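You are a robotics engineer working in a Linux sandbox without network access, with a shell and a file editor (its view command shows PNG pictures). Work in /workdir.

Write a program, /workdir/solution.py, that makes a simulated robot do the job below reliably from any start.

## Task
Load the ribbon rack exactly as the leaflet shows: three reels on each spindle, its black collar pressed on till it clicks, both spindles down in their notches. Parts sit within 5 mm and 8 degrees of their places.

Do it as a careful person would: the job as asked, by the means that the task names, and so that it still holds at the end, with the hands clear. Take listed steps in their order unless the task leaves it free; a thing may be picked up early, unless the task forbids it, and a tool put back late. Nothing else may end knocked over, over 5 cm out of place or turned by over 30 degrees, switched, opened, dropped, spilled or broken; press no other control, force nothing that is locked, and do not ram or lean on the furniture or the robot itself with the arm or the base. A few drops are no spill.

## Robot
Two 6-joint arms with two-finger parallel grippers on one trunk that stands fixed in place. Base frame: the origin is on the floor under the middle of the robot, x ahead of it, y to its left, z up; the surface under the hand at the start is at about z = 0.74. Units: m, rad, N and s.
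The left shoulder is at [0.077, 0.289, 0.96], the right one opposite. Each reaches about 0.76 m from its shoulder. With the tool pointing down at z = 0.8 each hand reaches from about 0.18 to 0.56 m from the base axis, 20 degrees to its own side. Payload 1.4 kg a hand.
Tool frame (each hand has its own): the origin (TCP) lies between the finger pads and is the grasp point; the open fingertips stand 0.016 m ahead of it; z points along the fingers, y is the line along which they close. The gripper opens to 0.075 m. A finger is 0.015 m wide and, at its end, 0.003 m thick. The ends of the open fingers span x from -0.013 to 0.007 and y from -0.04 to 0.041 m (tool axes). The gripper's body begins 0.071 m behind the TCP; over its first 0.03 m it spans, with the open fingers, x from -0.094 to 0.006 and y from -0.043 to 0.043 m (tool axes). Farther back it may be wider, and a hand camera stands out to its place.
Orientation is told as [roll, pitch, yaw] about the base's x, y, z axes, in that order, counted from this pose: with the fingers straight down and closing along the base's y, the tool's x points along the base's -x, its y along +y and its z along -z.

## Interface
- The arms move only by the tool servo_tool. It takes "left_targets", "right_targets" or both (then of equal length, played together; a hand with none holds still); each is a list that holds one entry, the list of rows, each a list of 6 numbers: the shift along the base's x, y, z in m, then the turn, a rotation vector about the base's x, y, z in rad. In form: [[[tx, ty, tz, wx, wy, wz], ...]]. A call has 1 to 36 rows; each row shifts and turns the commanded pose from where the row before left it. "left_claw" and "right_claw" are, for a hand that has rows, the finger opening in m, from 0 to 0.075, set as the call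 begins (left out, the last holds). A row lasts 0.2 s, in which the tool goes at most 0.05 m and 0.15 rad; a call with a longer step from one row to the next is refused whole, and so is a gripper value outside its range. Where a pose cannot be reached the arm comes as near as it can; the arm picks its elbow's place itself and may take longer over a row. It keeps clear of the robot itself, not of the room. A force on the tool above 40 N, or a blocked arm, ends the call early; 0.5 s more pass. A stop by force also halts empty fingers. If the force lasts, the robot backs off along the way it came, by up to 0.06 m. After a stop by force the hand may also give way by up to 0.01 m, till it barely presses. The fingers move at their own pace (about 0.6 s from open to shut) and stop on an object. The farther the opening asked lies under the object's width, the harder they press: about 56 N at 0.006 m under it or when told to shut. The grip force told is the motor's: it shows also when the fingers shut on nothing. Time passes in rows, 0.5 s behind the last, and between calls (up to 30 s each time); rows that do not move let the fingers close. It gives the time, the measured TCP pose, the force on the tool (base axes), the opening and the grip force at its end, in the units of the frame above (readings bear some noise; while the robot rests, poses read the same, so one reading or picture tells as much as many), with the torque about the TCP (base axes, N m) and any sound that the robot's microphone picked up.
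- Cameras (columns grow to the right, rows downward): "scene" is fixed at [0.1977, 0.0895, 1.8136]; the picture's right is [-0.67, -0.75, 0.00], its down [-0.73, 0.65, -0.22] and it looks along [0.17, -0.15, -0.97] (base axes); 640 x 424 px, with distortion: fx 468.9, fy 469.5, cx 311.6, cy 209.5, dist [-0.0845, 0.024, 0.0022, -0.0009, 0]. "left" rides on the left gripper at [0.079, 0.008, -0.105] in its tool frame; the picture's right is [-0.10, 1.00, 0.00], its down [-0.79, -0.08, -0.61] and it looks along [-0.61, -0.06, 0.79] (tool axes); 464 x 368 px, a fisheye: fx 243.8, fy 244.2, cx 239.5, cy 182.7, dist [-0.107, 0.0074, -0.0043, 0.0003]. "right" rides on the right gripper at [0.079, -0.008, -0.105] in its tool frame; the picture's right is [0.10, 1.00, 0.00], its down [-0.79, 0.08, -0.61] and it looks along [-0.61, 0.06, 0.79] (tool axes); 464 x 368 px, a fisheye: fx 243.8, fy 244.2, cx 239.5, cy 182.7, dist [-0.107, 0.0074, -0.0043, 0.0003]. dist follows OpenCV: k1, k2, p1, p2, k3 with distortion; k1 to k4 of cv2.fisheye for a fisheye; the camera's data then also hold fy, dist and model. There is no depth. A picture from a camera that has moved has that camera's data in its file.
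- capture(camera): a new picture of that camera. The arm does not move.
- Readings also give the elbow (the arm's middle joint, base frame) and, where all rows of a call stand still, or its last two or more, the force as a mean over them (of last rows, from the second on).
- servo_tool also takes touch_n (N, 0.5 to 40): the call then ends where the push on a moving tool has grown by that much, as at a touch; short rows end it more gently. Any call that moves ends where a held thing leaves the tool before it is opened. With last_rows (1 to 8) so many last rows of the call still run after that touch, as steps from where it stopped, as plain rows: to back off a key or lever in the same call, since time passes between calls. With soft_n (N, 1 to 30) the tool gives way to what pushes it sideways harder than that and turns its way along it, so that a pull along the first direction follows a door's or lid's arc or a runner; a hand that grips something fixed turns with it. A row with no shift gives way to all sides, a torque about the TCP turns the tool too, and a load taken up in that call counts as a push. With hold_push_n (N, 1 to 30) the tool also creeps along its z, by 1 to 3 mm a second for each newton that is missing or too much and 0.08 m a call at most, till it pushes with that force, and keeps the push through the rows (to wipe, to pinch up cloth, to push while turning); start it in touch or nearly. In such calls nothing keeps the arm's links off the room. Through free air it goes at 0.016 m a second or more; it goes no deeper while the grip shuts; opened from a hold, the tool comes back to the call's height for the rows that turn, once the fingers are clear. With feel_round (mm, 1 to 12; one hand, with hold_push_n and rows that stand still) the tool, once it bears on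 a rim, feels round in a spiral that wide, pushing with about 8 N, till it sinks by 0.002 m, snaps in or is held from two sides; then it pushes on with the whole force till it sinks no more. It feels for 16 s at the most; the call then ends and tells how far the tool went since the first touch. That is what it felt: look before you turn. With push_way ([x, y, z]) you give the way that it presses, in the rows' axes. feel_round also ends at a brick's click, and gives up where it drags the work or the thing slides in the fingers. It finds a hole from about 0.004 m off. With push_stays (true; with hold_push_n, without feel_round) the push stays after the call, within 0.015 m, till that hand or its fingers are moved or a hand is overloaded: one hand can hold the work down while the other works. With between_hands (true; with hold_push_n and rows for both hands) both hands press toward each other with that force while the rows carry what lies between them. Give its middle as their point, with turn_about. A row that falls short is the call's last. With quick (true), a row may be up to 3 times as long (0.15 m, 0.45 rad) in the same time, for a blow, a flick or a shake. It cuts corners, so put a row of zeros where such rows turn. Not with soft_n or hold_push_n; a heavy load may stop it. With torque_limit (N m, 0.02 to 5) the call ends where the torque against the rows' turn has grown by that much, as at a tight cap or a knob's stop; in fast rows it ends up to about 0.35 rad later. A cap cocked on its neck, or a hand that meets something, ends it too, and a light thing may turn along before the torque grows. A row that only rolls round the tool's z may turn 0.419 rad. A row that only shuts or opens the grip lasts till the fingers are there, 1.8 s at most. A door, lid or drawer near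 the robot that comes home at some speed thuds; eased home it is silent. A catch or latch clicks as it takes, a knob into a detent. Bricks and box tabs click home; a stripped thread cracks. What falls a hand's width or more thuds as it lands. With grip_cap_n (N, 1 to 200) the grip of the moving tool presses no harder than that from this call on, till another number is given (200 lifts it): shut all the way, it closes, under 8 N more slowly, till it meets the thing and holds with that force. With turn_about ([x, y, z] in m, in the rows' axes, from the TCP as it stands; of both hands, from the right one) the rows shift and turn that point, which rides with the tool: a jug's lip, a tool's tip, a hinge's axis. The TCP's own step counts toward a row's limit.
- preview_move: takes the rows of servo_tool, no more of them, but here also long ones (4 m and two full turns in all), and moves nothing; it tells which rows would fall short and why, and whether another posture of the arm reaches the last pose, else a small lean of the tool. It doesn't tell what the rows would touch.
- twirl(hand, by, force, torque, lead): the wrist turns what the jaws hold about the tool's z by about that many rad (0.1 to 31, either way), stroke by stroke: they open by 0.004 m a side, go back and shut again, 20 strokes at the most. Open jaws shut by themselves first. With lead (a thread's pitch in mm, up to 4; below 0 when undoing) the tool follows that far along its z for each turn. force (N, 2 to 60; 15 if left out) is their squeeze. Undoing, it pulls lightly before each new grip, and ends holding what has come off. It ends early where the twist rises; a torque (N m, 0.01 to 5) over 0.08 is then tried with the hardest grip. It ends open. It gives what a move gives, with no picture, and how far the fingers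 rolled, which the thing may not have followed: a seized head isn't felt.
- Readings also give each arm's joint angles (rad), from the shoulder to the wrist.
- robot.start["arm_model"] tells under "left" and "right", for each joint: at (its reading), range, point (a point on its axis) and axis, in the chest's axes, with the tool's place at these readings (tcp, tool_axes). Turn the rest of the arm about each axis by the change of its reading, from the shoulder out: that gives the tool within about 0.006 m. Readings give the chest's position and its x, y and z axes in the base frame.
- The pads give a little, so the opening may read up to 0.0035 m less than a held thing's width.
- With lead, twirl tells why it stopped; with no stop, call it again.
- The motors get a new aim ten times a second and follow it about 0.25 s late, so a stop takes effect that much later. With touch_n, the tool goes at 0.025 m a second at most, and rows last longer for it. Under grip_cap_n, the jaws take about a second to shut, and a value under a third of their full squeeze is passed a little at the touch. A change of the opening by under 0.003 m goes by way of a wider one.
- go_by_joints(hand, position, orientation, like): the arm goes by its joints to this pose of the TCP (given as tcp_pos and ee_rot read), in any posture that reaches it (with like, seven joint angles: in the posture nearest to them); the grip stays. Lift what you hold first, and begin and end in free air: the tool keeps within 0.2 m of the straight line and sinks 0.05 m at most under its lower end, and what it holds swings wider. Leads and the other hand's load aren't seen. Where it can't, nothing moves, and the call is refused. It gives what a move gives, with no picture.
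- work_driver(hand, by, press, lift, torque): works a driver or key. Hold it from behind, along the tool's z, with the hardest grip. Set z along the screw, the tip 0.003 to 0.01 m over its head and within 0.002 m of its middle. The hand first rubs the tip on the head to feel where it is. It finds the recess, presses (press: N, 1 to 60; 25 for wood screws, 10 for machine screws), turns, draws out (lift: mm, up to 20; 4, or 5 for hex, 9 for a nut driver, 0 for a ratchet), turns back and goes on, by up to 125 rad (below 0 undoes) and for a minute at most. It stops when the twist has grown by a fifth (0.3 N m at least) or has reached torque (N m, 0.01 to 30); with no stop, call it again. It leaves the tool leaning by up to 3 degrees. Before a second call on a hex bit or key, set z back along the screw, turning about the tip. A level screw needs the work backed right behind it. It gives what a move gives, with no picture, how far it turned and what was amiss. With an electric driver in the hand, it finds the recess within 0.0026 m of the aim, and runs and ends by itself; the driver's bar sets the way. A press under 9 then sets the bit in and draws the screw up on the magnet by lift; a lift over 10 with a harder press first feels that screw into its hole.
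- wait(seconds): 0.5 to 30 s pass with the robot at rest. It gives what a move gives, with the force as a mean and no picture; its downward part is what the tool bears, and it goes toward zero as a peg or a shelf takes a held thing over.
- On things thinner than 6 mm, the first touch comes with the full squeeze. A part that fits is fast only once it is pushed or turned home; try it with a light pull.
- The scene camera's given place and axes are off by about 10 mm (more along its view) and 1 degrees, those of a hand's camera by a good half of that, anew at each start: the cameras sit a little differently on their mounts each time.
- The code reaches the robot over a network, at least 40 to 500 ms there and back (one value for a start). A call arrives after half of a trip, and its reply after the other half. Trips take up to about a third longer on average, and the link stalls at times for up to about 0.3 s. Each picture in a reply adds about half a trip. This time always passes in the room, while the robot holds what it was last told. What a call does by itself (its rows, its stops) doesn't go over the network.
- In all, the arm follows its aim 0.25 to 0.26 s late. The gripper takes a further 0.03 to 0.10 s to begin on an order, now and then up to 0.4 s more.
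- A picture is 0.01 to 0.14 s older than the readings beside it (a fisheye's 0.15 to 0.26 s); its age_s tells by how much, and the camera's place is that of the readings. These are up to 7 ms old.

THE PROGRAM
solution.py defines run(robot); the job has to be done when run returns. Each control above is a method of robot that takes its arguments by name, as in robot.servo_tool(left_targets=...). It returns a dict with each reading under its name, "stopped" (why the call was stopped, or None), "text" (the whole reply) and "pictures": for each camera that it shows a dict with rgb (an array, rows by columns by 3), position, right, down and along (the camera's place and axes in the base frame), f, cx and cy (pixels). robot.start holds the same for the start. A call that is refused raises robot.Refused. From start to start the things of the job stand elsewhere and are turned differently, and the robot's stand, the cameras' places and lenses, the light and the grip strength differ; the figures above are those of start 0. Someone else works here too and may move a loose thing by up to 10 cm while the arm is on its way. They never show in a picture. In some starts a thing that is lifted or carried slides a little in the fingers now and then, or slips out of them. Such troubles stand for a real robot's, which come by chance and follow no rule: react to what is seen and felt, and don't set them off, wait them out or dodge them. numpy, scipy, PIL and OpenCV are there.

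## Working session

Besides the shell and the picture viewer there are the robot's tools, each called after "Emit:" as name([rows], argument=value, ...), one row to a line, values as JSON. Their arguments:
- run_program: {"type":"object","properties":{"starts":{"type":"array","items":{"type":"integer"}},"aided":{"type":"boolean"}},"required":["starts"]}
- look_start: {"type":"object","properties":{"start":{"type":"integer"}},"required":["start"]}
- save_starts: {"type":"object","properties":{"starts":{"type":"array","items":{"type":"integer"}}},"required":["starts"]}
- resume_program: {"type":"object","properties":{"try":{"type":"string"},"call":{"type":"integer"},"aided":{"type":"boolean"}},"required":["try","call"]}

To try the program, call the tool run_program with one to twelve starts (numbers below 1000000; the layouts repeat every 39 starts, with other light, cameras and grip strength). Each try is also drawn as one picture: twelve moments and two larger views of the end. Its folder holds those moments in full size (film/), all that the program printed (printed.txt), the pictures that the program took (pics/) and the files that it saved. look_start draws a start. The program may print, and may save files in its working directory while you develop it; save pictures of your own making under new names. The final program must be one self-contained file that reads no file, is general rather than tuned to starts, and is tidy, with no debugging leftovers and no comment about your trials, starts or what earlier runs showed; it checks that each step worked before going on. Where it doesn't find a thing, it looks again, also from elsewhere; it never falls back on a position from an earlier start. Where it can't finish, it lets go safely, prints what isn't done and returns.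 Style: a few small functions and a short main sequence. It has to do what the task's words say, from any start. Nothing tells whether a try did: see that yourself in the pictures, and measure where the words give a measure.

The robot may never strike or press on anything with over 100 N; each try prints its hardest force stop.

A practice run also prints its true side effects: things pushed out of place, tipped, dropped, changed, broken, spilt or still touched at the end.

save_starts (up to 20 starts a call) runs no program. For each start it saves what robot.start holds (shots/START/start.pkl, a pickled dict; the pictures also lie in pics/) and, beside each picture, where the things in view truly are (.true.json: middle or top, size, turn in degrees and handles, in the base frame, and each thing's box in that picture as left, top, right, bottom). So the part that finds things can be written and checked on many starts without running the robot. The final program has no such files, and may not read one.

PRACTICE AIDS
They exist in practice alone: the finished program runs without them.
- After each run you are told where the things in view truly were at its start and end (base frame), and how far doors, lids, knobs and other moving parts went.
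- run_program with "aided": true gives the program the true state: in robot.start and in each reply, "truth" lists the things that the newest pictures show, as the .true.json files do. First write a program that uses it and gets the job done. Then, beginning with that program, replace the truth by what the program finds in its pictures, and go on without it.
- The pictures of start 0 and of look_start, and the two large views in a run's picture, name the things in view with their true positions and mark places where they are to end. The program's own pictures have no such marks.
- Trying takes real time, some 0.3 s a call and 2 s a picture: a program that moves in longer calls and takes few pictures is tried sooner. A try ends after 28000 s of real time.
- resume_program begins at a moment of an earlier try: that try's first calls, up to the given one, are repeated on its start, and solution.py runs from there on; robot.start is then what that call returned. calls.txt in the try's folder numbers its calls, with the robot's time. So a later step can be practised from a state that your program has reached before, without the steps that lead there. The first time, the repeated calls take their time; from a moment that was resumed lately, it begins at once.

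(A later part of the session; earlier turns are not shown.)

```bash
cd /workdir; cat src/01_geometry.py src/02_view.py src/03_board.py src/04_gripper.py
```

```text
"""Load the ribbon rack: fill each spindle in a socket of the board, then lay it in its notches.

All places are in the board's frame: origin in the middle of the mat, x away from the
robot, y to the left, z up. Every hand picture is matched to the board, which tells
where that hand truly is; parts are then measured by fitting their outlines.
"""
from collections import namedtuple
from contextlib import contextmanager
from functools import lru_cache
from operator import itemgetter

import cv2
import numpy as np
from scipy.spatial import ConvexHull
from scipy.spatial.transform import Rotation

X, Y, Z = np.eye(3)
DEG = np.pi / 180


class Setback(Exception):
    """A step did not work; the scene has to be looked at afresh."""


# ---------------------------------------------------------------- poses and solids

def pose(place=(0, 0, 0), turn=(0, 0, 0)):
    """4x4 pose from a place and a rotation vector. Like its kin below, it also takes stacks."""
    place, turn = np.broadcast_arrays(place, turn)
    matrix = np.tile(np.eye(4), turn.shape[:-1] + (1, 1))
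    matrix.reshape(-1, 4, 4)[:, :3, :3] = Rotation.from_rotvec(1.0 * turn.reshape(-1, 3)).as_matrix()
    matrix[..., :3, 3] = place
    return matrix


def inverse(frame):
    return np.linalg.inv(frame)


def apply(frame, points):
    result = np.atleast_2d(points) @ frame[..., :3, :3].swapaxes(-1, -2) + frame[..., None, :3, 3]
    return result if np.ndim(points) > 1 else result[..., 0, :]


def moved(frame, step):
    """The frame shifted by step[:3] and turned about its own origin by step[3:]."""
    result = pose(turn=step[..., 3:]) @ frame
    result[..., :3, 3] = frame[..., :3, 3] + step[..., :3]
    return result


def step_between(start, goal):
    """The step that moves start onto goal."""
    turn = Rotation.from_matrix(goal[..., :3, :3] @ start[..., :3, :3].swapaxes(-1, -2))
    return np.concatenate([goal[..., :3, 3] - start[..., :3, 3], turn.as_rotvec()], -1)


def norm(vectors):
    return np.linalg.norm(vectors, axis=-1)


def unit(vectors):
    return vectors / (norm(vectors)[..., None] + 1e-12)


def angle(a, b):
    return np.arccos(np.clip(unit(a) @ unit(b), -1, 1))


def pointed(frame, axis):
    """The frame turned the shortest way till its z lies along the axis."""
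    about = unit(np.cross(frame[:3, 2], axis) + 1e-9 * frame[:3, 0])
    return moved(frame, np.r_[0, 0, 0, about * angle(frame[:3, 2], axis)])


def mesh(*axes):
    return np.stack(np.meshgrid(*axes, indexing='ij'), -1).reshape(-1, len(axes))


def ring(count):
    turn = np.arange(count) * 2 * np.pi / count
    return np.c_[np.cos(turn), np.sin(turn), np.zeros(count)]


def hull(points):
    """A convex solid, as the planes (normal, offset) that bound it."""
    return np.unique(ConvexHull(points).equations.round(6), axis=0)


def cylinder(low, high, radius):
    return hull(np.vstack([ring(16) * radius + low * Z, ring(16) * radius + high * Z]))


def placed(frame, solids):
    back = inverse(frame)
    return [solid @ back for solid in solids]


def distances(points, solids, cap=0.1):
    """How far each point lies outside the nearest solid, up to the cap; negative inside."""
    x, y, z = flat = np.ascontiguousarray(points.reshape(-1, 3).T, np.float32)
    result = np.full(points.shape[:-1], cap, np.float32)
    least = result.reshape(-1)
    for solid in map(np.float32, solids):
        a, b, c, d = solid[solid[:, 2].argmax()]
        near = np.flatnonzero(a * x + b * y + c * z + d < least)
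        for a, b, c, d in solid[np.r_[solid[:, :2].argmax(0), solid[:, :2].argmin(0)]]:
            near = near[a * x[near] + b * y[near] + c * z[near] + d < least[near]]
        least[near] = np.minimum(least[near], (solid[:, :3] @ flat[:, near] + solid[:, 3:]).max(0))
    return result


def hidden(points, eye, solids):
    """Which points have a solid between them and the eye."""
    if not solids or not len(points):
        return np.zeros(len(points), bool)
    planes, firsts = np.vstack(solids), np.cumsum([0] + [len(solid) for solid in solids[:-1]])
    height = (planes[:, :3] @ eye + planes[:, 3] + 0.0003)[:, None]
    rate = planes[:, :3] @ (points - eye).T + 1e-12
    crossing = -height / rate
    enter = np.maximum.reduceat(np.where(rate < 0, crossing, 0), firsts)
    leave = np.minimum.reduceat(np.where(rate > 0, crossing, 1), firsts)
    return (enter < leave).any(0)


# ---------------------------------------------------------------- pictures and edges

# What grows toward the marked side of an edge, as weights of red, green and blue.
BRIGHTER, BLUER, ANY_CHANGE = np.ones(3) / 3, np.array([-1., 0, 1]), np.zeros(3)
BRIGHT_LINE = np.full(3, np.inf)


class View:
    """A picture and the camera that took it."""

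    def __init__(self, picture):
        self.rgb = cv2.GaussianBlur(picture['rgb'].astype(np.float32), (0, 0), 0.6)
        self.logs = np.log(self.rgb + 8)
        self.blueness = cv2.GaussianBlur(self.logs[..., 2] - self.logs[..., 0], (0, 0), 1.5)
        self.focal = np.array([picture['f'], picture['fy']])
        self.centre = np.array([picture['cx'], picture['cy']])
        self.dist, self.fisheye = picture['dist'], picture['model'] == 'fisheye'
        axes = np.array([picture['right'], picture['down'], picture['along']]).T
        self.pose = pose(picture['position'], Rotation.from_matrix(axes).as_rotvec())
        self.usable = np.zeros(self.rgb.shape[:2], np.float32)
        self.usable[2:-2, 2:-2] = 1
        if self.fisheye:
            rows, columns = np.indices(self.usable.shape)
            self.usable[np.hypot(columns - self.centre[0], rows - self.centre[1]) > 228] = 0

    @property
    def eye(self):
        return self.pose[:3, 3]

    def project(self, points):
        local, k = (points - self.eye) @ self.pose[:3, :3], self.dist
        if self.fisheye:
            off_axis = norm(local[..., :2]) + 1e-12
            theta = np.minimum(np.arctan2(off_axis, local[..., 2]), 1.4)
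            radius = theta * np.polyval([k[3], k[2], k[1], k[0], 1], theta ** 2)
            return local[..., :2] * (radius / off_axis)[..., None] * self.focal + self.centre
        flat = np.clip(local[..., :2] / np.maximum(local[..., 2:], 1e-3), -1.2, 1.2)
        r2 = (flat ** 2).sum(-1, keepdims=True)
        gain = 1 + r2 * (k[0] + r2 * k[1]) + 2 * (flat @ [k[3], k[2]])[..., None]
        return (flat * gain + r2 * [k[3], k[2]]) * self.focal + self.centre

    def sees(self, points, solids=()):
        seen = sample(self.usable, self.project(points)) > 0.99
        seen[seen] = ~hidden(points[seen], self.eye, solids)
        return seen


def sample(image, pixels):
    """The image's values at these pixels; zero outside it."""
    flat = pixels.reshape(-1, 2).astype(np.float32)
    padded = np.pad(flat, ((0, 1024 - len(flat) % 1024), (0, 0))).reshape(-1, 1024, 2)
    values = cv2.remap(image, padded, None, cv2.INTER_LINEAR).reshape(-1, *image.shape[2:])
    return values[:len(flat)].reshape(pixels.shape[:-1] + image.shape[2:])


def edge_marks(points, along, side, cue):
    """Marks along an edge: place, direction, a side of it and what to expect there."""
    return np.stack(np.broadcast_arrays(points, along, side, cue), 1).astype(float)


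def line_marks(start, end, side, cue, spacing=0.004):
    start, end = np.array(start, float), np.array(end, float)
    count = max(1, int(norm(end - start) / spacing))
    points = start + np.outer((np.arange(count) + 0.5) / count, end - start)
    return edge_marks(points, unit(end - start), side, cue)


def circle_marks(height, radius, cue):
    """Marks round the z axis; the cue tells what grows outward."""
    out = ring(int(np.clip(radius * 2500, 16, 56)))
    return edge_marks(out * radius + height * Z, np.cross(Z, out), out, cue)


def placed_marks(frame, marks):
    result = marks.copy()
    result[:, :3] = marks[:, :3] @ frame[:3, :3].T
    result[:, 0] += frame[:3, 3]
    return result


def find_edges(view, marks, reach):
    """Search across each mark. Gives the pixel found, the way across and its contrast."""
    pixel = view.project(marks[:, 0])
    along = unit(view.project(marks[:, 0] + 1e-4 * marks[:, 1]) - pixel)
    across = along[:, ::-1] * [-1, 1]
    side = view.project(marks[:, 0] + 1e-4 * marks[:, 2]) - pixel
    across *= np.where((side * across).sum(1, keepdims=True) < 0, -1, 1)
    offsets = np.arange(-reach - 2.5, reach + 2.6, 0.5)
    scan = pixel[:, None] + across[:, None] * offsets[:, None]
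    thin = np.isinf(marks[:, 3, :1])
    smear = (along * np.where(thin, 1.5, 0.5))[:, None]
    colour = sum(sample(view.rgb, scan + smear * k) for k in range(-2, 3)) + 40
    colour /= colour.mean(1, keepdims=True)
    change = colour[:, 6:-2] - colour[:, 2:-6]
    cue = np.where(thin, 0, marks[:, 3])[:, None]
    contrast = np.where(cue.any(2), (change * cue).sum(2), norm(change) / 1.7)
    grey = colour.mean(2)
    crest = grey[:, 4:-4] - 0.75 * np.maximum(grey[:, :-8], grey[:, 8:]) \
        - 0.25 * np.minimum(grey[:, :-8], grey[:, 8:])
    contrast = np.where(thin, 6 * crest, contrast)
    usable = sample(view.usable, scan) > 0.99
    usable = usable[:, :-8] & usable[:, 8:]
    before, here, after = contrast[:, :-2], contrast[:, 1:-1], contrast[:, 2:]
    peak = (here >= before) & (here > after) & usable[:, :-2] & usable[:, 2:]
    offsets = offsets[5:-5]
    best = np.arange(len(marks)), (peak * here * np.exp(-0.5 * (offsets / reach) ** 2)).argmax(1)
    fine = 0.25 * (before - after)[best] / np.minimum((before - 2 * here + after)[best], -1e-9)
    found = pixel + across * (offsets[best[1]] + np.clip(fine, -0.5, 0.5))[:, None]
    return found, across, (peak * here)[best]


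def fit(views, marks_in, start, about, spread, reaches):
    """Move a model from its start pose till its marks lie on the pictures' edges.

    marks_in(view, pose) gives the marks in sight. The spread is how far the model may be
    off, along and round the axes of the frame `about`. Gives the pose, how many marks
    found their edge and how many there were.
    """
    step, current, hits, total = np.zeros(6), start, 0, 0
    firmness = np.diag(1 / np.array(spread) ** 2)
    for reach in reaches:
        matches, total, back = [], 0, inverse(current)
        for view in views:
            marks = marks_in(view, current)
            total += len(marks)
            if len(marks):
                found, across, contrast = find_edges(view, marks, reach)
                trust = np.clip((contrast - 0.04) / 0.06, 0, 1)
                matches.append((view, apply(back, marks[:, 0]), found, across, trust))
        for _ in range(4):
            normal, pull, hits = firmness.copy(), -firmness @ step, 0
            pivot = about @ pose(step[:3])
            for view, points, found, across, trust in matches:
                points = apply(current, points)
                pixel = view.project(points)
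                miss = ((found - pixel) * across).sum(1)
                slope = np.stack([((view.project(points + 1e-5 * axis) - pixel) * across).sum(1)
                                  for axis in about[:3, :3].T], 1) * 1e5
                slope = np.c_[slope, np.cross(apply(inverse(pivot), points), slope)]
                weight = trust / (1 + (miss / max(reach / 2, 0.8)) ** 2) ** 2 / max(reach / 3, 0.7) ** 2
                normal += slope.T @ (slope * weight[:, None])
                pull += slope.T @ (miss * weight)
                hits += ((abs(miss) < 0.8) & (trust > 0.3)).sum()
            step = step + np.linalg.solve(normal, pull)
            current = about @ pose(step[:3], step[3:]) @ inverse(about) @ start
    return current, hits, total


# ---------------------------------------------------------------- the board and the rack

MAT, BOARD = np.array([0.1437, 0.3337]), np.array([0.15, 0.34, 0])     # half sizes
TABLE, MAT_OVER_FLOOR = -0.009, 0.749
SOCKETS, SOCKET_TOP = (np.array([0, -0.135, 0]), np.array([0, 0.135, 0])), 0.019
NOTCHES = (np.array([-0.02, 0, 0.0555]), np.array([0.06, 0, 0.0815]))   # the spindles' axes
RACK_FOOT = (-0.062, 0.102), (-0.062, 0.062), (0, 0.0145)
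POST_FACES = 0.0481, 0.0573


def post_outline(notch):
    """One half of a post, as (x from the notch, z) from its foot to the notch's floor."""
    top = notch[2] + 0.013
    return [(0.026, RACK_FOOT[2][1]), (0.016, top), (0.0073, top),
            (0.0047, top - 0.004), (0.0047, notch[2] - 0.004), (0, notch[2] - 0.004)]


def post_corners():
    """For each half post, its outline on the inner and on the outer face."""
    return [np.array([[(notch[0] + half * x, side * y, z) for x, z in post_outline(notch)]
                      for y in POST_FACES])
            for notch in NOTCHES for half in (-1, 1) for side in (-1, 1)]


def rack_solids():
    solids = [hull(mesh(*RACK_FOOT))]
    for corners in post_corners():
        solids.append(hull(corners[:, :5].reshape(-1, 3)))
        foot = corners[:, 5] * [1, 1, 0] + RACK_FOOT[2][1] * Z
        solids.append(hull(np.vstack([corners[:, [0, 4, 5]].reshape(-1, 3), foot])))
    return solids + [placed(pose(socket), [cylinder(0, SOCKET_TOP, 0.02)])[0] for socket in SOCKETS]


def mat_marks():
    corners = np.c_[MAT * [[1, 1], [1, -1], [-1, -1], [-1, 1]], np.zeros(4)]
    return np.vstack([line_marks(a, b, -(a + b), BLUER, 0.006)
                      for a, b in zip(corners, np.roll(corners, 1, 0))])


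def grid_marks():
    lines = [((x, -0.33, 0), (x, 0.33, 0), X) for x in np.arange(0.1314, -0.14, -0.0254)]
    lines += [((-0.14, y, 0), (0.14, y, 0), Y) for y in np.arange(0.3213, -0.33, -0.0254)]
    return np.vstack([line_marks(*line, BRIGHT_LINE, 0.008) for line in lines])


def rack_marks():
    marks = [placed_marks(pose(socket), circle_marks(SOCKET_TOP, 0.0045, BRIGHTER)) for socket in SOCKETS]
    for corners in post_corners():
        marks += [line_marks(a, b, Y, ANY_CHANGE) for face in corners for a, b in zip(face[:2], face[1:3])]
        marks += [line_marks(face[3], face[4], Y, ANY_CHANGE) for face in corners]
        marks += [line_marks(*corners[:, k], X, ANY_CHANGE) for k in (1, 2)]
    return np.vstack(marks)


def foot_marks(eye):
    """The outline of the rack's foot against the mat, as seen from the eye."""
    (x0, x1), (y0, y1), (low, high) = RACK_FOOT
    corners = np.array([(x0, y0, 0), (x1, y0, 0), (x1, y1, 0), (x0, y1, 0)])
    marks = []
    for a, b in zip(corners, np.roll(corners, -1, 0)):
        out = np.cross(b - a, Z)
        height = Z * (low if (eye - a) @ out > 0 else high)
        marks.append(line_marks(a + height, b + height, out, BLUER, 0.005))
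    return np.vstack(marks)


GROUND = [np.array([[0, 0, 1, -TABLE]]), hull(mesh((-0.151, 0.151), (-0.341, 0.341), (-0.1, 0)))]
RACK, MAT_MARKS, GRID_MARKS, RACK_MARKS = rack_solids(), mat_marks(), grid_marks(), rack_marks()


# Pairs of points on either side of an outline; the first of each pair looks bluer.
MAT_PROBES = [np.vstack([MAT_MARKS[::6, 0] + unit(MAT_MARKS[::6, 2]) * reach, extra]) for reach, extra in (
    (0.015, mesh([-0.08, 0.02, 0.12], [-0.09, 0.09], [0])),
    (-0.015, mesh([-0.045, 0.02, 0.085], [-0.03, 0.03], [0.014])))]


def blue_rise(view, probes, frames):
    """For each pose of the probes, how much bluer the first of the pairs look."""
    pixels = [view.project(apply(frames, points)) for points in probes]
    both = sample(view.usable, pixels[0]) * sample(view.usable, pixels[1]) > 0.99
    rise = sample(view.blueness, pixels[0]) - sample(view.blueness, pixels[1])
    return (np.clip(rise, -0.4, 0.4) * both).sum(1)


def search(views, probes, level, best, reach, count):
    """The level pose that suits the probes best, within reach of an (x, y, yaw)."""
    for reach, count in ((np.array(reach), count), (np.array(reach) * 3 / count, 9)):
        guesses = best + mesh(*[np.linspace(-1, 1, count)] * 3) * reach
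        frames = pose(guesses * [1, 1, 0] + level * Z, guesses * Z)
        score = sum(blue_rise(view, probes, frames) for view in views)
        best = guesses[score.argmax()]
    return frames[score.argmax()]


def find_board(views):
    """The board's rough pose in the robot's base frame."""
    return search(views, MAT_PROBES, MAT_OVER_FLOOR, (0.45, 0, 0), (0.24, 0.3, 1.1), 23)


def localise(view, solids, rough):
    """Correct the view's pose by matching the board. Tells whether that worked."""
    def outline(view, board):
        marks = np.vstack([MAT_MARKS, foot_marks(apply(inverse(board), view.eye))])
        return in_sight(marks, board)

    def everything(view, board):
        near = GRID_MARKS[norm(GRID_MARKS[:, 0] - view.eye) < min(0.36, 3.5 * view.eye[2])]
        return np.vstack([outline(view, board), in_sight(np.vstack([near, RACK_MARKS]), board)])

    def in_sight(marks, board):
        marks = marks[~hidden(marks[:, 0], apply(inverse(board), view.eye), RACK + solids)]
        marks = placed_marks(board, marks)
        return marks[view.sees(marks[:, 0])]

    board, about = np.eye(4), pose(view.eye + 0.1 * view.pose[:3, 2])
    if rough:
        turns = mesh(*[np.arange(-10, 11, 2) * DEG] * 3)
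        boards = pose(view.eye, turns) @ pose(-view.eye)
        board = boards[blue_rise(view, MAT_PROBES, boards).argmax()]
        board = fit([view], outline, board, about, [0.02] * 3 + [0.05] * 3, (20, 12, 8))[0]
    board = fit([view], outline, board, about, [0.002] * 3 + [0.01] * 3, (6, 3))[0]
    board, hits, total = fit([view], everything, board, about, [0.002] * 3 + [0.01] * 3, (4, 2, 2))
    if hits < max(60, 0.35 * total):
        return False
    view.pose = inverse(board) @ view.pose
    return True



# ---------------------------------------------------------------- the gripper, in its tool frame

WIDE_OPEN = 0.075
FAR_EDGE = np.array([(4.4, 15), (-4.4, 13.7), (-11.2, 8.8), (-17.7, 1.5), (-33, -16.3),
                     (-46, -29), (-94, -56)]) / 1000             # of a finger's inner face: x, z
RIDGE = np.array([(2.6, 14), (3.9, 7.5), (5.5, -0.3), (7, -10), (8.3, -15), (13, -27),
                  (24.8, -56)]) / 1000                           # of its back: thickness, z


def subdivided(corners, spacing):
    return np.vstack([np.linspace(a, b, int(norm(b - a) / spacing) + 1, endpoint=False)
                      for a, b in zip(corners, corners[1:])] + [corners[-1]])


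def finger_edges(opening, side):
    """The two edges of a finger that the hand's camera sees against the background."""
    far = np.insert(FAR_EDGE, 1, side * opening / 2, axis=1)
    ridge = np.c_[np.full(len(RIDGE), 0.006), side * (opening / 2 + RIDGE[:, 0]), RIDGE[:, 1]]
    return far, ridge


def mask_gripper(view, opening):
    """Rule out the pixels that show the gripper. The view is in the tool frame."""
    body = np.array([(0.006, y, -0.057) for y in (-0.07, 0.07)] + [(0.006, y, -0.12) for y in (0.07, -0.07)])
    outlines = [body]
    for side in (-1, 1):
        far, ridge = finger_edges(opening, side)
        outlines.append(np.vstack([ridge[::-1], far, (0.006, side * opening / 2, -0.06)]))
    for outline in outlines:
        pixels = [view.project(subdivided(outline, 0.005)).round().astype(np.int32)]
        cv2.fillPoly(view.usable, pixels, 0)
        cv2.polylines(view.usable, pixels, True, 0, 6)


def true_mount(pictures, mount):
    """The camera's pose on its hand, from how the open fingers look in these pictures."""
    view = View(dict(pictures[0], rgb=np.max([picture['rgb'] for picture in pictures], axis=0)))
    view.pose, marks = mount, []
    for side in (-1, 1):
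        far, ridge = finger_edges(WIDE_OPEN, side)
        marks += [line_marks(a, b, Z - X, BRIGHTER, 0.002) for a, b in zip(far[:5], far[1:6])]
        marks += [line_marks(a, b, side * Y, BRIGHTER, 0.002) for a, b in zip(ridge, ridge[1:])]
    marks = np.vstack(marks)
    shifts = mesh(*[np.linspace(-0.016, 0.016, 17)] * 3)
    grey = np.log(cv2.GaussianBlur(view.rgb.mean(2), (0, 0), 1.5) + 10)
    outside, inside = (sample(grey, view.project(marks[:, 0] + reach * marks[:, 2] + shifts[:, None]))
                       for reach in (0.002, -0.002))
    shift = shifts[np.clip(outside - inside, -0.8, 0.8).sum(1).argmax()]
    fingers, hits, total = fit([view], lambda _, frame: placed_marks(frame, marks), pose(shift),
                               np.eye(4), [0.005] * 3 + [0.004] * 3, (6, 3, 2))
    return inverse(fingers) @ mount if hits > 0.5 * total else mount


def gripper_balls(opening):
    """Balls (x, y, z, radius) that stand for the gripper and its camera."""
    balls = [(*place, 0.018) for place in mesh(np.linspace(-0.08, -0.008, 4), [-0.029, 0, 0.029], [-0.083])]
    balls += [(-0.044, 0, -0.12, 0.05), (-0.044, 0, -0.17, 0.045),
              (0.02, 0, -0.125, 0.02), (0.05, 0, -0.12, 0.02), (0.079, 0, -0.106, 0.024)]
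    for z in (0.016, 0.009, 0, -0.01, -0.02, -0.032, -0.044, -0.056):
        far = np.interp(-z, -FAR_EDGE[1:, 1] - 0.001, FAR_EDGE[1:, 0])
        thickness = np.interp(-z, -RIDGE[:, 1], RIDGE[:, 0])
        balls += [(x, side * (opening / 2 + out), z, 0) for side in (-1, 1) for out in (0, thickness)
                  for x in np.linspace(far, 0.006, 2 + int((0.006 - far) / 0.012))]
    return np.array(balls)
```

```bash
cd /workdir; cat src/05_parts.py src/06_find.py
```

```text
# ---------------------------------------------------------------- the parts

# Each shape is a pile of cylinders (low, high, radius) on the part's z axis.
SHAPES = {'spindle': [(0, 0.0193, 0.004), (0.0193, 0.0289, 0.0158), (0.0289, 0.0971, 0.005), (0.0971, 0.127, 0.004)],
          'reel': [(0, 0.022, 0.0268)],
          'collar': [(0, 0.0115, 0.0162)]}
RIBBON = 0.0011, 0.0209, 0.024                   # what is wound between a reel's two flanges
SOLIDS = {kind: [cylinder(*piece) for piece in shape] for kind, shape in SHAPES.items()}
CORES = dict(SOLIDS, reel=[cylinder(*RIBBON), cylinder(0, RIBBON[0], 0.0268), cylinder(RIBBON[1], 0.0218, 0.0268)])


def flank_marks(low, high, radius, eye):
    """The two straight outlines of a cylinder."""
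    turns = np.arctan2(eye[1], eye[0]) + np.arccos(min(radius / norm(eye[:2]), 1)) * np.array([-1, 1])
    return [line_marks(out * radius + low * Z, out * radius + high * Z, out, ANY_CHANGE, 0.0025)
            for out in np.c_[np.cos(turns), np.sin(turns), [0, 0]]]


def reel_marks(name, eye):
    """A reel shows where ribbon and flanges meet, and the bore and label on its nearer face."""
    marks, rim = flank_marks(*RIBBON, eye), SHAPES['reel'][0][2]
    for level, outward in zip(RIBBON, (-1, 1)):
        beyond = (eye[2] - level) * outward
        border = circle_marks(level, rim if beyond > 0 else RIBBON[2], ANY_CHANGE)
        facing = border[:, 2] @ eye > rim
        marks.append(border[facing])
        face = level + 0.0009 * outward
        if beyond > 0.2 * norm(eye[:2]):
            rings = [(0.0054, BRIGHTER), (0.009, -BRIGHTER), (0.0241, BRIGHTER)]
            marks += [circle_marks(face, *ring) for ring in rings[:1 if name == 'white' else 3]]
        if name == 'white':
            marks.append(circle_marks(face if beyond > 0 else level, rim, ANY_CHANGE)[facing != (beyond > 0)])
    return marks


def outline_marks(part, eye):
    """The edges that a part may show to an eye, both in the part's frame."""
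    if part.kind == 'reel':
        return np.vstack(reel_marks(part.name, eye))
    marks = []
    for low, high, radius in SHAPES[part.kind]:
        marks += flank_marks(low, high, radius, eye)
        marks += [circle_marks(height, radius, ANY_CHANGE) for height in (low, high)]
        marks += [circle_marks(height, 0.0041, BRIGHTER) for height in (low, high) if part.kind == 'collar']
    return np.vstack(marks)


class Part:
    """A spindle, reel or collar. A spindle carries its load along."""

    def __init__(self, name):
        self.name, self.pose, self.load = name, None, []
        self.guesses = []                        # poses to try first when it has to be sought
        self.kind = name if name in SHAPES else 'reel'
        self.height = SHAPES[self.kind][-1][1]
        self.footing = 0 if name == 'spindle' else SHAPES[self.kind][0][2]   # the radius that it lies on

    def middle(self, frame):
        return apply(frame, self.height / 2 * Z)

    def seat(self, index):
        """The height on a spindle of the foot of this part of its load."""
        return SHAPES['spindle'][1][1] + 0.0005 + index * SHAPES['reel'][0][1] + 0.0015 * (index == 3)

    def pieces(self, frame):
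        """The part and all that is on it, each with its pose."""
        return [(self, frame)] + [(part, frame @ pose(self.seat(k) * Z)) for k, part in enumerate(self.load)]

    def solids(self, frame, shapes=SOLIDS):
        return [solid for part, place in self.pieces(frame) for solid in placed(place, shapes[part.kind])]

    def marks(self, view, frame, solids):
        marks = np.vstack([placed_marks(place, outline_marks(part, apply(inverse(place), view.eye)))
                           for part, place in self.pieces(frame)])
        return marks[view.sees(marks[:, 0], solids + self.solids(frame, CORES))]

    def measure(self, views, solids, guess, shift, tilt, axes=np.eye(4), reaches=(8, 4, 2)):
        """Fit the part to the pictures, from a guess that may be off by such shifts and tilts.

        Gives its pose and the share of its edges that fit.
        """
        about, spread = axes.copy(), np.r_[np.broadcast_to(shift, 3), np.broadcast_to(tilt, 3)]
        about[:3, 3] = self.middle(guess)
        frame, hits, total = fit(views, lambda view, frame: self.marks(view, frame, solids),
                                 guess, about, spread, reaches)
        return frame, hits / max(total, 60)

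    def balls(self, frame):
        """Balls (x, y, z, radius) that stand for the part."""
        points = [apply(place, ring(12) * radius + height * Z)
                  for part, place in self.pieces(frame) for low, high, radius in SHAPES[part.kind]
                  for height in np.linspace(low, high, 2 + int((high - low) / 0.03))]
        return np.pad(np.vstack(points), ((0, 0), (0, 1)))

# ---------------------------------------------------------------- finding things

# Colours against the mat's, in logarithms: red over green, blue over green, brightness.
TINTS = {'red': (1.18, 0.08, -0.6), 'white': (0.07, -0.06, 0.4), 'green': (-0.65, -0.42, -0.6),
         'blue': (-0.33, 0.5, -0.4), 'yellow': (0.26, -1.08, -0.1), 'pink': (0.52, 0.19, 0.1),
         'collar': (0.06, 0, -0.95), 'spindle': (0.3, -0.39, -0.45)}
CELL = 0.004
AREA = np.arange(-0.26, 0.33, CELL), np.arange(-0.54, 0.54, CELL)
LYING = pose(0.0184 * Z, 96.7 * DEG * Y)         # a spindle on its flange and tip


@lru_cache(8)
def tints(view):
    """The picture in the terms of TINTS."""
    spots = GRID_MARKS[::9, 0] + (0.006, 0.006, 0)
    pixels = view.project(spots[view.sees(spots, RACK)])
    mat = sample(view.logs, pixels)[np.argsort(sample(view.blueness, pixels))[len(pixels) // 4:]]
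    return (view.logs - np.median(mat, 0)) @ np.float32([[1, 0, 1 / 3], [-1, -1, 1 / 3], [0, 1, 1 / 3]])


def likeness(tint, name):
    return np.exp(-0.5 * (((tint - TINTS[name]) / (0.12, 0.12, 0.4)) ** 2).sum(-1))


def resting(places, radius):
    """How a disc lies at these places: flat, or aslant from the board's edge to the table."""
    beyond = (places - np.clip(places, -BOARD, BOARD)) * [1, 1, 0]
    out = norm(beyond)[..., None]
    tilt = np.arcsin(np.minimum(-TABLE / (radius + out + 1e-9), 0.6)) * (out > 0) * (out < radius)
    level = np.where(out < radius, -out * np.tan(tilt), TABLE * (out > 0))
    return pose(places * [1, 1, 0] + level * Z, np.cross(Z, unit(beyond)) * tilt)


def presence(views, part, frames):
    """How much the pictures look as if the part had each of these poses, from 0 to 1."""
    inner, outer = np.concatenate([
        [ring(8) * reach + height * Z for reach in (0.6 * radius, radius + 0.006)]
        for low, high, radius in SHAPES[part.kind]
        for height in np.linspace(high, low, 1 + int((high - low) / 0.025), endpoint=False)], 1)
    scores = np.zeros((len(views), len(frames)))
    for score, view in zip(scores, views):
        near = view.sees(part.middle(frames))
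        pixels = [view.project(apply(frames[near], points)) for points in (inner, outer)]
        inside, outside = (sample(tints(view), at) for at in pixels)
        seen = sample(view.usable, pixels[0]) * sample(view.usable, pixels[1]) > 0.99
        score[near] = (seen * likeness(inside, part.name) * np.minimum(norm(inside - outside) / 0.3, 1)).mean(1)
    return np.maximum(np.sort(scores, 0)[-2:].mean(0), 0.7 * scores.max(0))


def likely_places(views, part, taken, count):
    """The places where a patch of the part's colour stands out most."""
    places = resting(mesh(*AREA, [0]), 0)[:, :3, 3]
    size, level = {'reel': (0.014, 0.022), 'collar': (0.008, 0.008), 'spindle': (0.005, 0.025)}[part.kind]
    score, weight, points = 0, 20, places.reshape(len(AREA[0]), -1, 3) + level * Z
    for view in views:
        pixels = view.project(points)
        usable, nearness = sample(view.usable, pixels), norm(points - view.eye) ** -4
        patch = likeness(sample(tints(view), pixels), part.name) * usable
        narrow, wide = (cv2.GaussianBlur(patch, (0, 0), k * size / CELL) for k in (1, 2.5))
        score, weight = score + np.maximum(narrow - wide, 0) * nearness, weight + usable * nearness
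    score = score / weight
    peaks = np.flatnonzero((score == cv2.dilate(score, np.ones((5, 5)))) & (score > 0.01))
    peaks = peaks[distances(places[peaks] + 0.01 * Z, taken) > 0]
    return places[peaks[np.argsort(-score.flat[peaks])[:count]]]


def locate(views, part, guess, solids, shift=0.005):
    """Fit a part that no hand holds, rather to a pose in which it rests than to any other.

    Gives the pose and the share of its edges that fit.
    """
    level = (shift, shift, 0.0006), (0.01, 0.01, 0.1)
    frame, share = part.measure(views, solids, guess, *level)
    fits = [(share, frame, share)]
    if frame[2, 3] < 0.012 and frame[2, 2] > 0.7:
        rests = resting(frame[:3, 3] + np.vstack([np.zeros(3), 0.003 * ring(4)]), part.footing)
        kinds = 2 * (rests[:, 2, 2] < 0.999) + (rests[:, 2, 3] <= TABLE)
        for rest in rests[np.unique(kinds, return_index=True)[1]]:
            rest = pose(rest[:3, 3] - frame[:3, 3]) @ pointed(frame, rest[:3, 2])
            rest, share = part.measure(views, solids, rest, *level)
            fits.append((share + 0.04, rest, share))
    frame, share = part.measure(views, solids, max(fits, key=itemgetter(0))[1], 0.004, 0.1)
    return max(fits + [(share - 0.12, frame, share)], key=itemgetter(0))[1:]


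def best_match(views, part, groups, solids):
    """Of these groups of guesses, the pose that the pictures bear out best, or None."""
    def has_room(frames):
        beside = part.middle(frames)[..., None, :] + 0.5 * part.footing * apply(frames * [1, 1, 1, 0], ring(3))
        return distances(beside, solids).min(-1) > (0.004 if part.footing else 0.012)

    guesses = []
    for frames in groups:
        scores = presence(views, part, frames) * has_room(frames)
        guesses.append((scores.max(), frames[scores.argmax()]))
    best, found = 0.27, None
    for score, frame in sorted(guesses, key=itemgetter(0), reverse=True)[:6]:
        if score > 0.12 and best < 0.45:
            middle = part.middle(frame)
            near = [view for view in views if view.sees(middle[None], solids)[0]]
            near = sorted(near, key=lambda view: norm(view.eye - middle))[:3]
            frame = part.measure(near, solids, frame, (0.006, 0.006, 0.002), 0.04, reaches=(14, 8))[0]
            frame, share = locate(near, part, frame, solids)
            score = share * presence(views, part, frame[None])[0] ** 0.5
            if score > best and has_room(frame):
                best, found = score, frame
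    return found


def find_part(views, part, solids):
    """Look for a loose part in the pictures, apart from the solids. Gives its pose or None."""
    spindle = part.kind == 'spindle'
    places = likely_places(views, part, solids, 12 if spindle else 8)
    nearby = mesh(*[np.linspace(-1, 1, 11) * (0.025 if part.kind == 'reel' else 0.015)] * 2, [0])
    upright = resting(places[:, None] + nearby, part.footing)
    found = best_match(views, part, upright, solids)
    if found is None and spindle:
        turns = pose(turn=np.arange(0, 360, 5)[:, None, None] * DEG * Z)
        lying = turns @ pose(mesh(np.arange(-0.12, 0, 0.012), [-0.005, 0, 0.005], [0])) @ LYING
        found = best_match(views, part, resting(places, 0)[:, None] @ lying.reshape(-1, 4, 4), solids)
    return found


LEAFLET = np.array([0.134, 0.21, 0.265])         # its top corner, from the middle of its foot


def leaflet_solid(frame, margin):
    corners = np.array([(0, 1, 0), (1, 1, 1), (2, 1, 0)]) * LEAFLET + (-margin, margin, 0)
    return placed(frame, [hull(np.vstack([corners, corners * [1, -1, 1]]))])


def find_leaflet(views):
    """The pose of the leaflet that stands behind the board."""
    slope, foot = LEAFLET * [1, 0, 1], np.outer(np.linspace(-0.2, 0.2, 17), Y)
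    sides = np.array([side * Y for side in (-1, 1) for _ in range(8)])
    edges = sides * LEAFLET + np.outer(np.tile(np.linspace(0.05, 0.6, 8), 2), slope)
    probes = np.vstack([foot + 0.04 * slope, edges - 0.012 * sides]), np.vstack([foot - 0.01 * X, edges + 0.012 * sides])
    return search(views, probes, TABLE, (0.22, 0, 0), (0.08, 0.2, 0.35), 15)
```

```bash
cd /workdir; cat src/07_arm.py src/08_cell.py
```

```text
# ---------------------------------------------------------------- the arms

DOWN = pose(turn=np.pi * Y)                      # the tool with its fingers straight down
TOOL_IN_WRIST = DOWN @ pose((0.044, 0, 0.1663))
JOINT_RANGE = np.array([(-2.58, 3.02), (-1.536, 2.059), (0.45, 3.054),
                        (-1.536, 1.536), (0.3, 2.84), (-2.059, 2.059)])
JOINT_STIFFNESS = np.array([80, 80, 80, 11, 11, 11])            # N m a radian
# How far a pose may be off its reading, by cause: each joint's offset, four joints' sag,
# a shift of the whole arm, and a shift and turn within the hand.
ERROR_SPREAD = np.r_[[0.04] * 6, [0.05] * 4, [0.015] * 3, [0.002] * 3, [0.01] * 3]


def chain(side, joints):
    """For these joint angles: the tool's pose, and each joint's place and axis."""
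    links = [((0.06, 0.3 * side, 0.96), -side * Z, 0), ((0.02, 0, 0), Y, 0),
             ((0, 0, 0.264), Y, 90), ((0.245, 0, 0.06), Y, 90),
             ((0, 0, -0.074), side * X, 90), ((0, 0, 0), side * Z, 0)]
    frame, places, axes = np.eye(4), [], []
    for k, (offset, axis, zero) in enumerate(links):
        frame = frame @ pose(offset, (joints[..., k, None] - zero * DEG) * axis)
        places.append(frame[..., :3, 3])
        axes.append(frame[..., :3, :3] @ axis)
    return frame @ TOOL_IN_WRIST, np.stack(places, -2), np.stack(axes, -2)


def joint_angles(side, tool):
    """The joint angles for a pose of the tool. Out of reach, the elbow comes out straight."""
    x, y, z = np.moveaxis((tool @ inverse(TOOL_IN_WRIST))[..., :3, 3] - (0.06, 0.3 * side, 0.96), -1, 0)
    heading = np.arctan2(y, x)
    local = pose(turn=-heading[..., None] * Z) @ tool
    pitch = np.arctan2(-local[..., 2, 2], local[..., 0, 2])
    out, up = np.hypot(x, y) - 0.02 - 0.074 * np.cos(pitch), z + 0.074 * np.sin(pitch)
    upper, lower, span = 0.264, np.hypot(0.245, 0.06), np.hypot(out, up)

    def corner(a, b, opposite):
        return np.arccos(np.clip((a * a + b * b - opposite ** 2) / (2 * a * b), -1, 1))

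    shoulder = np.arctan2(out, up) - corner(upper, span, lower)
    elbow = np.pi - corner(upper, lower, span) + np.arctan2(0.06, 0.245)
    local = pose(turn=(np.pi / 2 - pitch)[..., None] * Y) @ local
    return np.stack([-side * heading, shoulder, elbow, pitch + np.pi / 2 - shoulder - elbow,
                     np.pi / 2 + side * np.arcsin(np.clip(local[..., 1, 2], -1, 1)),
                     side * np.arctan2(-local[..., 0, 1], -local[..., 0, 0])], -1)


def leeway(joints):
    """How far the nearest joint is from the end of its range."""
    return np.minimum(joints - JOINT_RANGE[:, 0], JOINT_RANGE[:, 1] - joints).min(-1)


def error_effects(side, joints):
    """The step by which each cause of error moves the tool."""
    tool, places, axes = chain(side, joints)
    turns = np.concatenate([np.cross(axes, tool[..., None, :3, 3] - places), axes], -1)
    hand = apply(tool, (-0.04, 0, -0.11))[..., None, :]
    weights = np.concatenate([places[..., 2:5, :], hand], -2)
    loads = [(np.cross(Z, weights[..., k:, :] - places[..., k + 1, None, :])
              * axes[..., k + 1, None, :]).sum((-1, -2)) for k in range(4)]
    own = tool[..., :3, :3].swapaxes(-1, -2)
    none = np.zeros_like(own)
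    rigid = np.block([[none + np.eye(3), none], [own, none], [none, own]])
    return np.concatenate([turns, turns[..., 1:5, :] * np.stack(loads, -1)[..., None], rigid], -2)


class Arm:
    """One arm. It learns from its pictures how its true pose differs from its readings."""

    def __init__(self, cell, name):
        self.cell, self.name, self.side = cell, name, 1 if name == 'left' else -1
        self.mount = inverse(self.reading) @ View(cell.state['pictures'][name]).pose
        self.errors, self.lessons, self.portraits = np.zeros(len(ERROR_SPREAD)), [], []
        self.aim, self.opening = self.reading, WIDE_OPEN         # as commanded
        self.held, self.hold = None, np.eye(4)   # the part in the hand and its pose there
        self.shoulder = apply(inverse(cell.board), (0.06, 0.3 * self.side, MAT_OVER_FLOOR))
        self.rest = joint_angles(self.side, pose((0.265, 0.46 * self.side, 1.0)) @ DOWN)

    def sensor(self, name):
        return np.array(self.cell.state[f'{self.name}_{name}'])

    @property
    def reading(self):
        turn = Rotation.from_euler('xyz', self.sensor('ee_rot')).as_rotvec()
        return pose(self.sensor('tcp_pos'), turn) @ DOWN

    @property
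    def joints(self):
        return joint_angles(self.side, self.reading)

    @property
    def tool(self):
        return self.true_pose(self.joints)

    @property
    def lag(self):
        """How far the command is ahead of the tool."""
        return (self.aim - self.reading)[:3, 3] @ self.cell.board[:3, :3]

    def is_holding(self, width):
        return abs(self.sensor('opening') - width) < 0.004

    def true_pose(self, joints):
        error = self.errors @ error_effects(self.side, joints)
        return inverse(self.cell.board) @ moved(chain(self.side, joints)[0], error)

    def solve(self, goals):
        """The joint readings at which the tool truly has these poses."""
        goals = self.cell.board @ goals
        joints = joint_angles(self.side, goals)
        for _ in range(3):
            joints = joint_angles(self.side, moved(goals, -self.errors @ error_effects(self.side, joints)))
        return joints

    def learn(self, camera):
        """Take in where the camera truly is. The newest lesson counts most."""
        self.lessons.append((self.reading, self.cell.board @ camera))
        readings, cameras = np.array(self.lessons).swapaxes(0, 1)
        weights = np.repeat([1000., 250], 3) * np.r_[np.ones(len(readings) - 1), 10][:, None]
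        errors = step_between(readings, cameras @ inverse(self.mount)) * weights
        effects = error_effects(self.side, joint_angles(self.side, readings)) * weights[:, None]
        effects = np.hstack(effects)
        self.errors = np.linalg.solve(effects @ effects.T + np.diag(ERROR_SPREAD ** -2), effects @ errors.ravel())

    def look(self, picture=None, rough=False):
        """Take a picture and learn from it where the hand is."""
        picture = picture or self.cell.robot.capture(camera=self.name)['pictures'][self.name]
        if len(self.portraits) < 4 and self.sensor('opening') > WIDE_OPEN - 0.001:
            self.portraits.append(picture)
            self.mount = true_mount(self.portraits, self.mount)
        view = View(picture)
        view.pose = self.mount
        mask_gripper(view, self.sensor('opening'))
        view.pose = self.tool @ self.mount
        if self.held:
            self.held.pose = self.tool @ self.hold
        solids = self.cell.solids(fixed=False)
        if (not rough and localise(view, solids, rough=False)) or localise(view, solids, rough=True):
            self.learn(view.pose)
        view.pose = self.tool @ self.mount
        return view

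    def gaps(self, joints, solids, opening, reach=0.02, loaded=False):
        """How far the arm, and with `loaded` its part, stays from the solids in each posture.

        Gaps wider than the reach are not told apart.
        """
        balls = gripper_balls(opening)
        if loaded:
            balls = np.vstack([balls, self.held.balls(self.hold)])
        forearm = np.linspace(*chain(self.side, joints)[1].swapaxes(0, 1)[2:4], 5, axis=1)
        points = [apply(self.true_pose(joints), balls[:, :3]), apply(inverse(self.cell.board), forearm)]
        radii = np.r_[balls[:, 3], [0.045] * 5]
        return (distances(np.concatenate(points, 1), solids, radii + reach) - radii).min(1)

    def command(self, aims, **options):
        """Lead the commanded pose through these poses, one a row."""
        for first in range(0, len(aims), 36):
            batch = np.array([self.aim, *aims[first:first + 36]])
            options[f'{self.name}_targets'] = [step_between(batch[:-1], batch[1:]).tolist()]
            self.cell.state = self.cell.robot.servo_tool(**options)
            self.cell.clicks += any(word in str(self.cell.state.get('heard')) for word in ('click', 'snap'))
            self.aim = self.reading if self.cell.state['stopped'] else batch[-1]
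            if self.cell.state['stopped']:
                raise Setback(f"the {self.name} arm was stopped: {self.cell.state['stopped']}")

    def claw(self, opening):
        """The option that sets the fingers, if they are not yet set so."""
        change, self.opening = opening != self.opening, opening
        return {f'{self.name}_claw': opening} if change else {}

    def grip(self, opening, force=200):
        self.command([self.aim], grip_cap_n=force, **self.claw(opening))

    def advance(self, step, pace, pause=0):
        count = 2 + int(max(norm(step[:3]) / pace, norm(step[3:]) / 0.08) - 0.5)
        self.command(moved(self.aim, np.outer(np.minimum(np.arange(1, count + pause + 1) / count, 1), step)))

    def glide(self, tool, pause=0):
        """Go straight to a pose near by."""
        joints = self.solve(tool)
        if leeway(joints) < 0:
            raise Setback(f'the {self.name} arm does not reach')
        self.advance(step_between(self.aim, chain(self.side, joints)[0]), 0.02, pause)

    def nudge(self, *shifts):
        """Lead the command, and so the tool, through these shifts, whatever it trails by."""
        way = subdivided(np.array([np.zeros(3), *shifts]), 0.008)[1:]
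        self.command(pose(way @ self.cell.board[:3, :3].T) @ self.aim)

    def bear_down(self, force):
        """Push down this much harder, bending the soft joints so that the tool keeps its place."""
        bend = -force * error_effects(self.side, self.joints)[:6, 2] / JOINT_STIFFNESS
        self.advance(step_between(self.aim, chain(self.side, joint_angles(self.side, self.aim) + bend)[0]), 0.004)

    def clearest_way(self, goal):
        """Of several ways to these joint angles, the one high over the table and clear of things."""
        ends, solids = np.array([self.joints, goal]), self.cell.solids(without=[self.held]) + GROUND
        tools, opening = self.true_pose(ends), self.opening or self.sensor('opening')
        inward = unit((self.shoulder - tools[:, :3, 3]) * [1, 1, 0])
        options = []
        for height, back in [(0, 0), *mesh([0.17, 0.22, 0.27], [0, 0.06, 0.12])]:
            raised = pose(np.maximum(height - tools[:, 2:3, 3], 0) * Z + back * inward) @ tools
            corners = np.clip(self.solve(raised), *(JOINT_RANGE + [0.05, -0.05]).T)
            way = subdivided(np.array([ends[0], *corners, ends[1]]), 0.05)
            gaps, places = self.gaps(way, solids, opening, 0.06, bool(self.held)), self.true_pose(way)[:, :3, 3]
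            low = np.maximum(0.16 + (self.held.height / 2 if self.held else 0) - places[1:, 2], 0)
            risk = (np.maximum(1 - gaps / 0.03, 0) ** 3).sum() + 60 * low @ norm(np.diff(places[:, :2], axis=0))
            if gaps.min() > min(0.002, *gaps[[0, -1]] - 0.002):
                options.append((risk + 0.012 * len(way), way, gaps))
        if not options:
            raise Setback(f'the {self.name} arm has no clear way')
        return min(options, key=lambda option: option[0])[1:]

    def travel(self, goal, opening=None):
        """Go to these joint angles, slowly where it is tight, and come to rest there."""
        claw = self.claw(opening or self.opening)
        way, gaps = self.clearest_way(goal)
        poses = chain(self.side, way)[0]
        steps, pace = step_between(poses[:-1], poses[1:]), np.clip(0.7 * gaps[1:], 0.015, 0.04)
        clock = np.cumsum(np.r_[0, np.maximum(norm(steps[:, :3]), norm(steps[:, 3:]) / 3) / pace])
        ticks = np.r_[np.linspace(0, clock[-1] - 0.2, 2 + int(clock[-1]))[1:], clock[-1], clock[-1]]
        self.command(chain(self.side, np.array([np.interp(ticks, clock, q) for q in way.T]).T)[0], **claw)
        if abs(self.joints - goal).max() > 0.06:
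            self.aim = self.reading
            raise Setback(f'the {self.name} arm fell short')

# ---------------------------------------------------------------- the table as a whole

RECIPE = ('red', 'white', 'green', 'collar'), ('blue', 'yellow', 'pink', 'collar')   # front, back
OUTLOOKS = np.array([(x, side * y, 0) for side in (1, -1)
                     for x, y in ((-0.09, 0.29), (0.13, 0.29), (0.13, 0.09), (-0.09, 0.09))])
YAWS = pose(turn=np.arange(0, 360, 15)[:, None] * DEG * Z)


class Cell:
    """The robot and what it knows of the table."""

    def __init__(self, robot):
        self.robot, self.state, self.clicks = robot, robot.start, 0
        pictures = robot.start['pictures']
        self.board = find_board([View(picture) for picture in pictures.values()])
        pedestal = hull(mesh((-0.2, min(0.172, self.board[0, 3] - 0.2)), (-0.46, 0.46), (0.8, 0.865)))
        self.furniture = RACK + placed(inverse(self.board), [pedestal])
        self.loose = [Part(name) for names in RECIPE for name in ('spindle', *names)]
        self.spindles = []                       # those in a socket or in the rack
        self.arms, self.busy = [Arm(self, 'left'), Arm(self, 'right')], None
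        views = [arm.look(pictures[arm.name], rough=True) for arm in self.arms]
        overview = View(pictures['scene'])
        overview.pose = inverse(self.board) @ overview.pose
        if localise(overview, [], rough=True):
            views.append(overview)
        self.furniture += leaflet_solid(find_leaflet(views), 0.006)

    def solids(self, without=(), fixed=True):
        parts = [part for part in self.loose + self.spindles if part.pose is not None and part not in without]
        return self.furniture * fixed + [solid for part in parts for solid in part.solids(part.pose)]

    def use(self, arm):
        """Make room for this arm: the other one goes to rest."""
        for other in self.arms:
            if other is not arm and abs(other.joints - other.rest).max() > 0.15:
                self.busy = other
                other.travel(other.rest)
        self.busy = arm

    def inspect(self, place):
        """Views of this place from above: one, or none if no hand gets there."""
        leans = mesh(np.array([-15, 0, 15, 30, 45]) * DEG)
        sights = pose(turn=-leans * Y) @ DOWN @ pose(-0.2 / np.cos(leans) * Z)
        tools = (pose(place) @ YAWS[:, None] @ sights).reshape(-1, 4, 4)
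        for arm in sorted(self.arms, key=lambda arm: norm(arm.shoulder - place)):
            joints = arm.solve(tools)
            clear = (leeway(joints) > 0.15) & (arm.gaps(joints, self.solids(), WIDE_OPEN, 0.04) > 0.03)
            if clear.any():
                self.use(arm)
                costs = abs(joints[:, 5]) + 0.5 * abs(joints[:, 4] - np.pi / 2) + 3 * tools[:, 2, 2]
                arm.travel(joints[clear][costs[clear].argmin()], WIDE_OPEN)
                return [arm.look(rough=True)]
        return []

    def survey(self):
        """Look the whole table over and note where the loose parts are."""
        views = [view for place in OUTLOOKS for view in self.inspect(place)]
        for part in sorted(self.loose, key=lambda part: ('reel', 'spindle', 'collar').index(part.kind)):
            part.pose = find_part(views, part, self.solids())
            if part.pose is None:
                part.guesses = list(pose(likely_places(views, part, self.solids(), 1)))

    def recognise(self, views, part):
        """The part's pose in these views: where it is expected, or else anywhere."""
        solids = self.solids(without=[part])
        found = best_match(views, part, np.array(part.guesses)[:, None], solids) if part.guesses else None
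        return find_part(views, part, solids) if found is None else found

    def seek(self, part):
        """Look for a part that has gone astray, from one place after another."""
        last = [part.middle(guess) * [1, 1, 0] for guess in part.guesses[:1]]
        around = mesh([-0.13, 0.02, 0.19], np.linspace(-0.38, 0.38, 5), [0]) + np.random.uniform(-0.03, 0.03, 3) * [1, 1, 0]
        views = []
        for place in last + sorted(around, key=lambda place: norm(place - (last or OUTLOOKS)[0])):
            views += self.inspect(place)
            part.pose = self.recognise(views[-3:], part) if views else None
            if part.pose is not None:
                return
        raise Setback(f'the {part.name} part is nowhere to be seen')

    def confirm(self, view, part):
        """Measure the part anew in a close view, and note what else has moved in it."""
        expected, solids = part.pose, self.solids(without=[part])
        part.pose, share = part.measure([view], solids, expected, (0.005, 0.005, 0.0015), 0.03)
        if share < 0.42:
            part.guesses.insert(0, expected)
            part.pose = self.recognise([view], part)
            raise Setback(f'the {part.name} part is not where it was')
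        for other in self.loose:
            if other is not part and other.pose is not None and self.has_moved(view, other):
                raise Setback(f'the {other.name} part has moved')

    def has_moved(self, view, part):
        """Whether a part near by is gone from its place in the view. If so, it is to be sought."""
        solids = self.solids(without=[part])
        if norm(part.middle(part.pose) - view.eye) < 0.2 and view.sees(part.balls(part.pose)[:, :3], solids).mean() > 0.6 \
                and presence([view], part, part.pose[None])[0] < 0.05 \
                and part.measure([view], solids, part.pose, 0.004, 0.05)[1] < 0.25:
            part.pose, part.guesses = None, [part.pose]
        return part.pose is None
```

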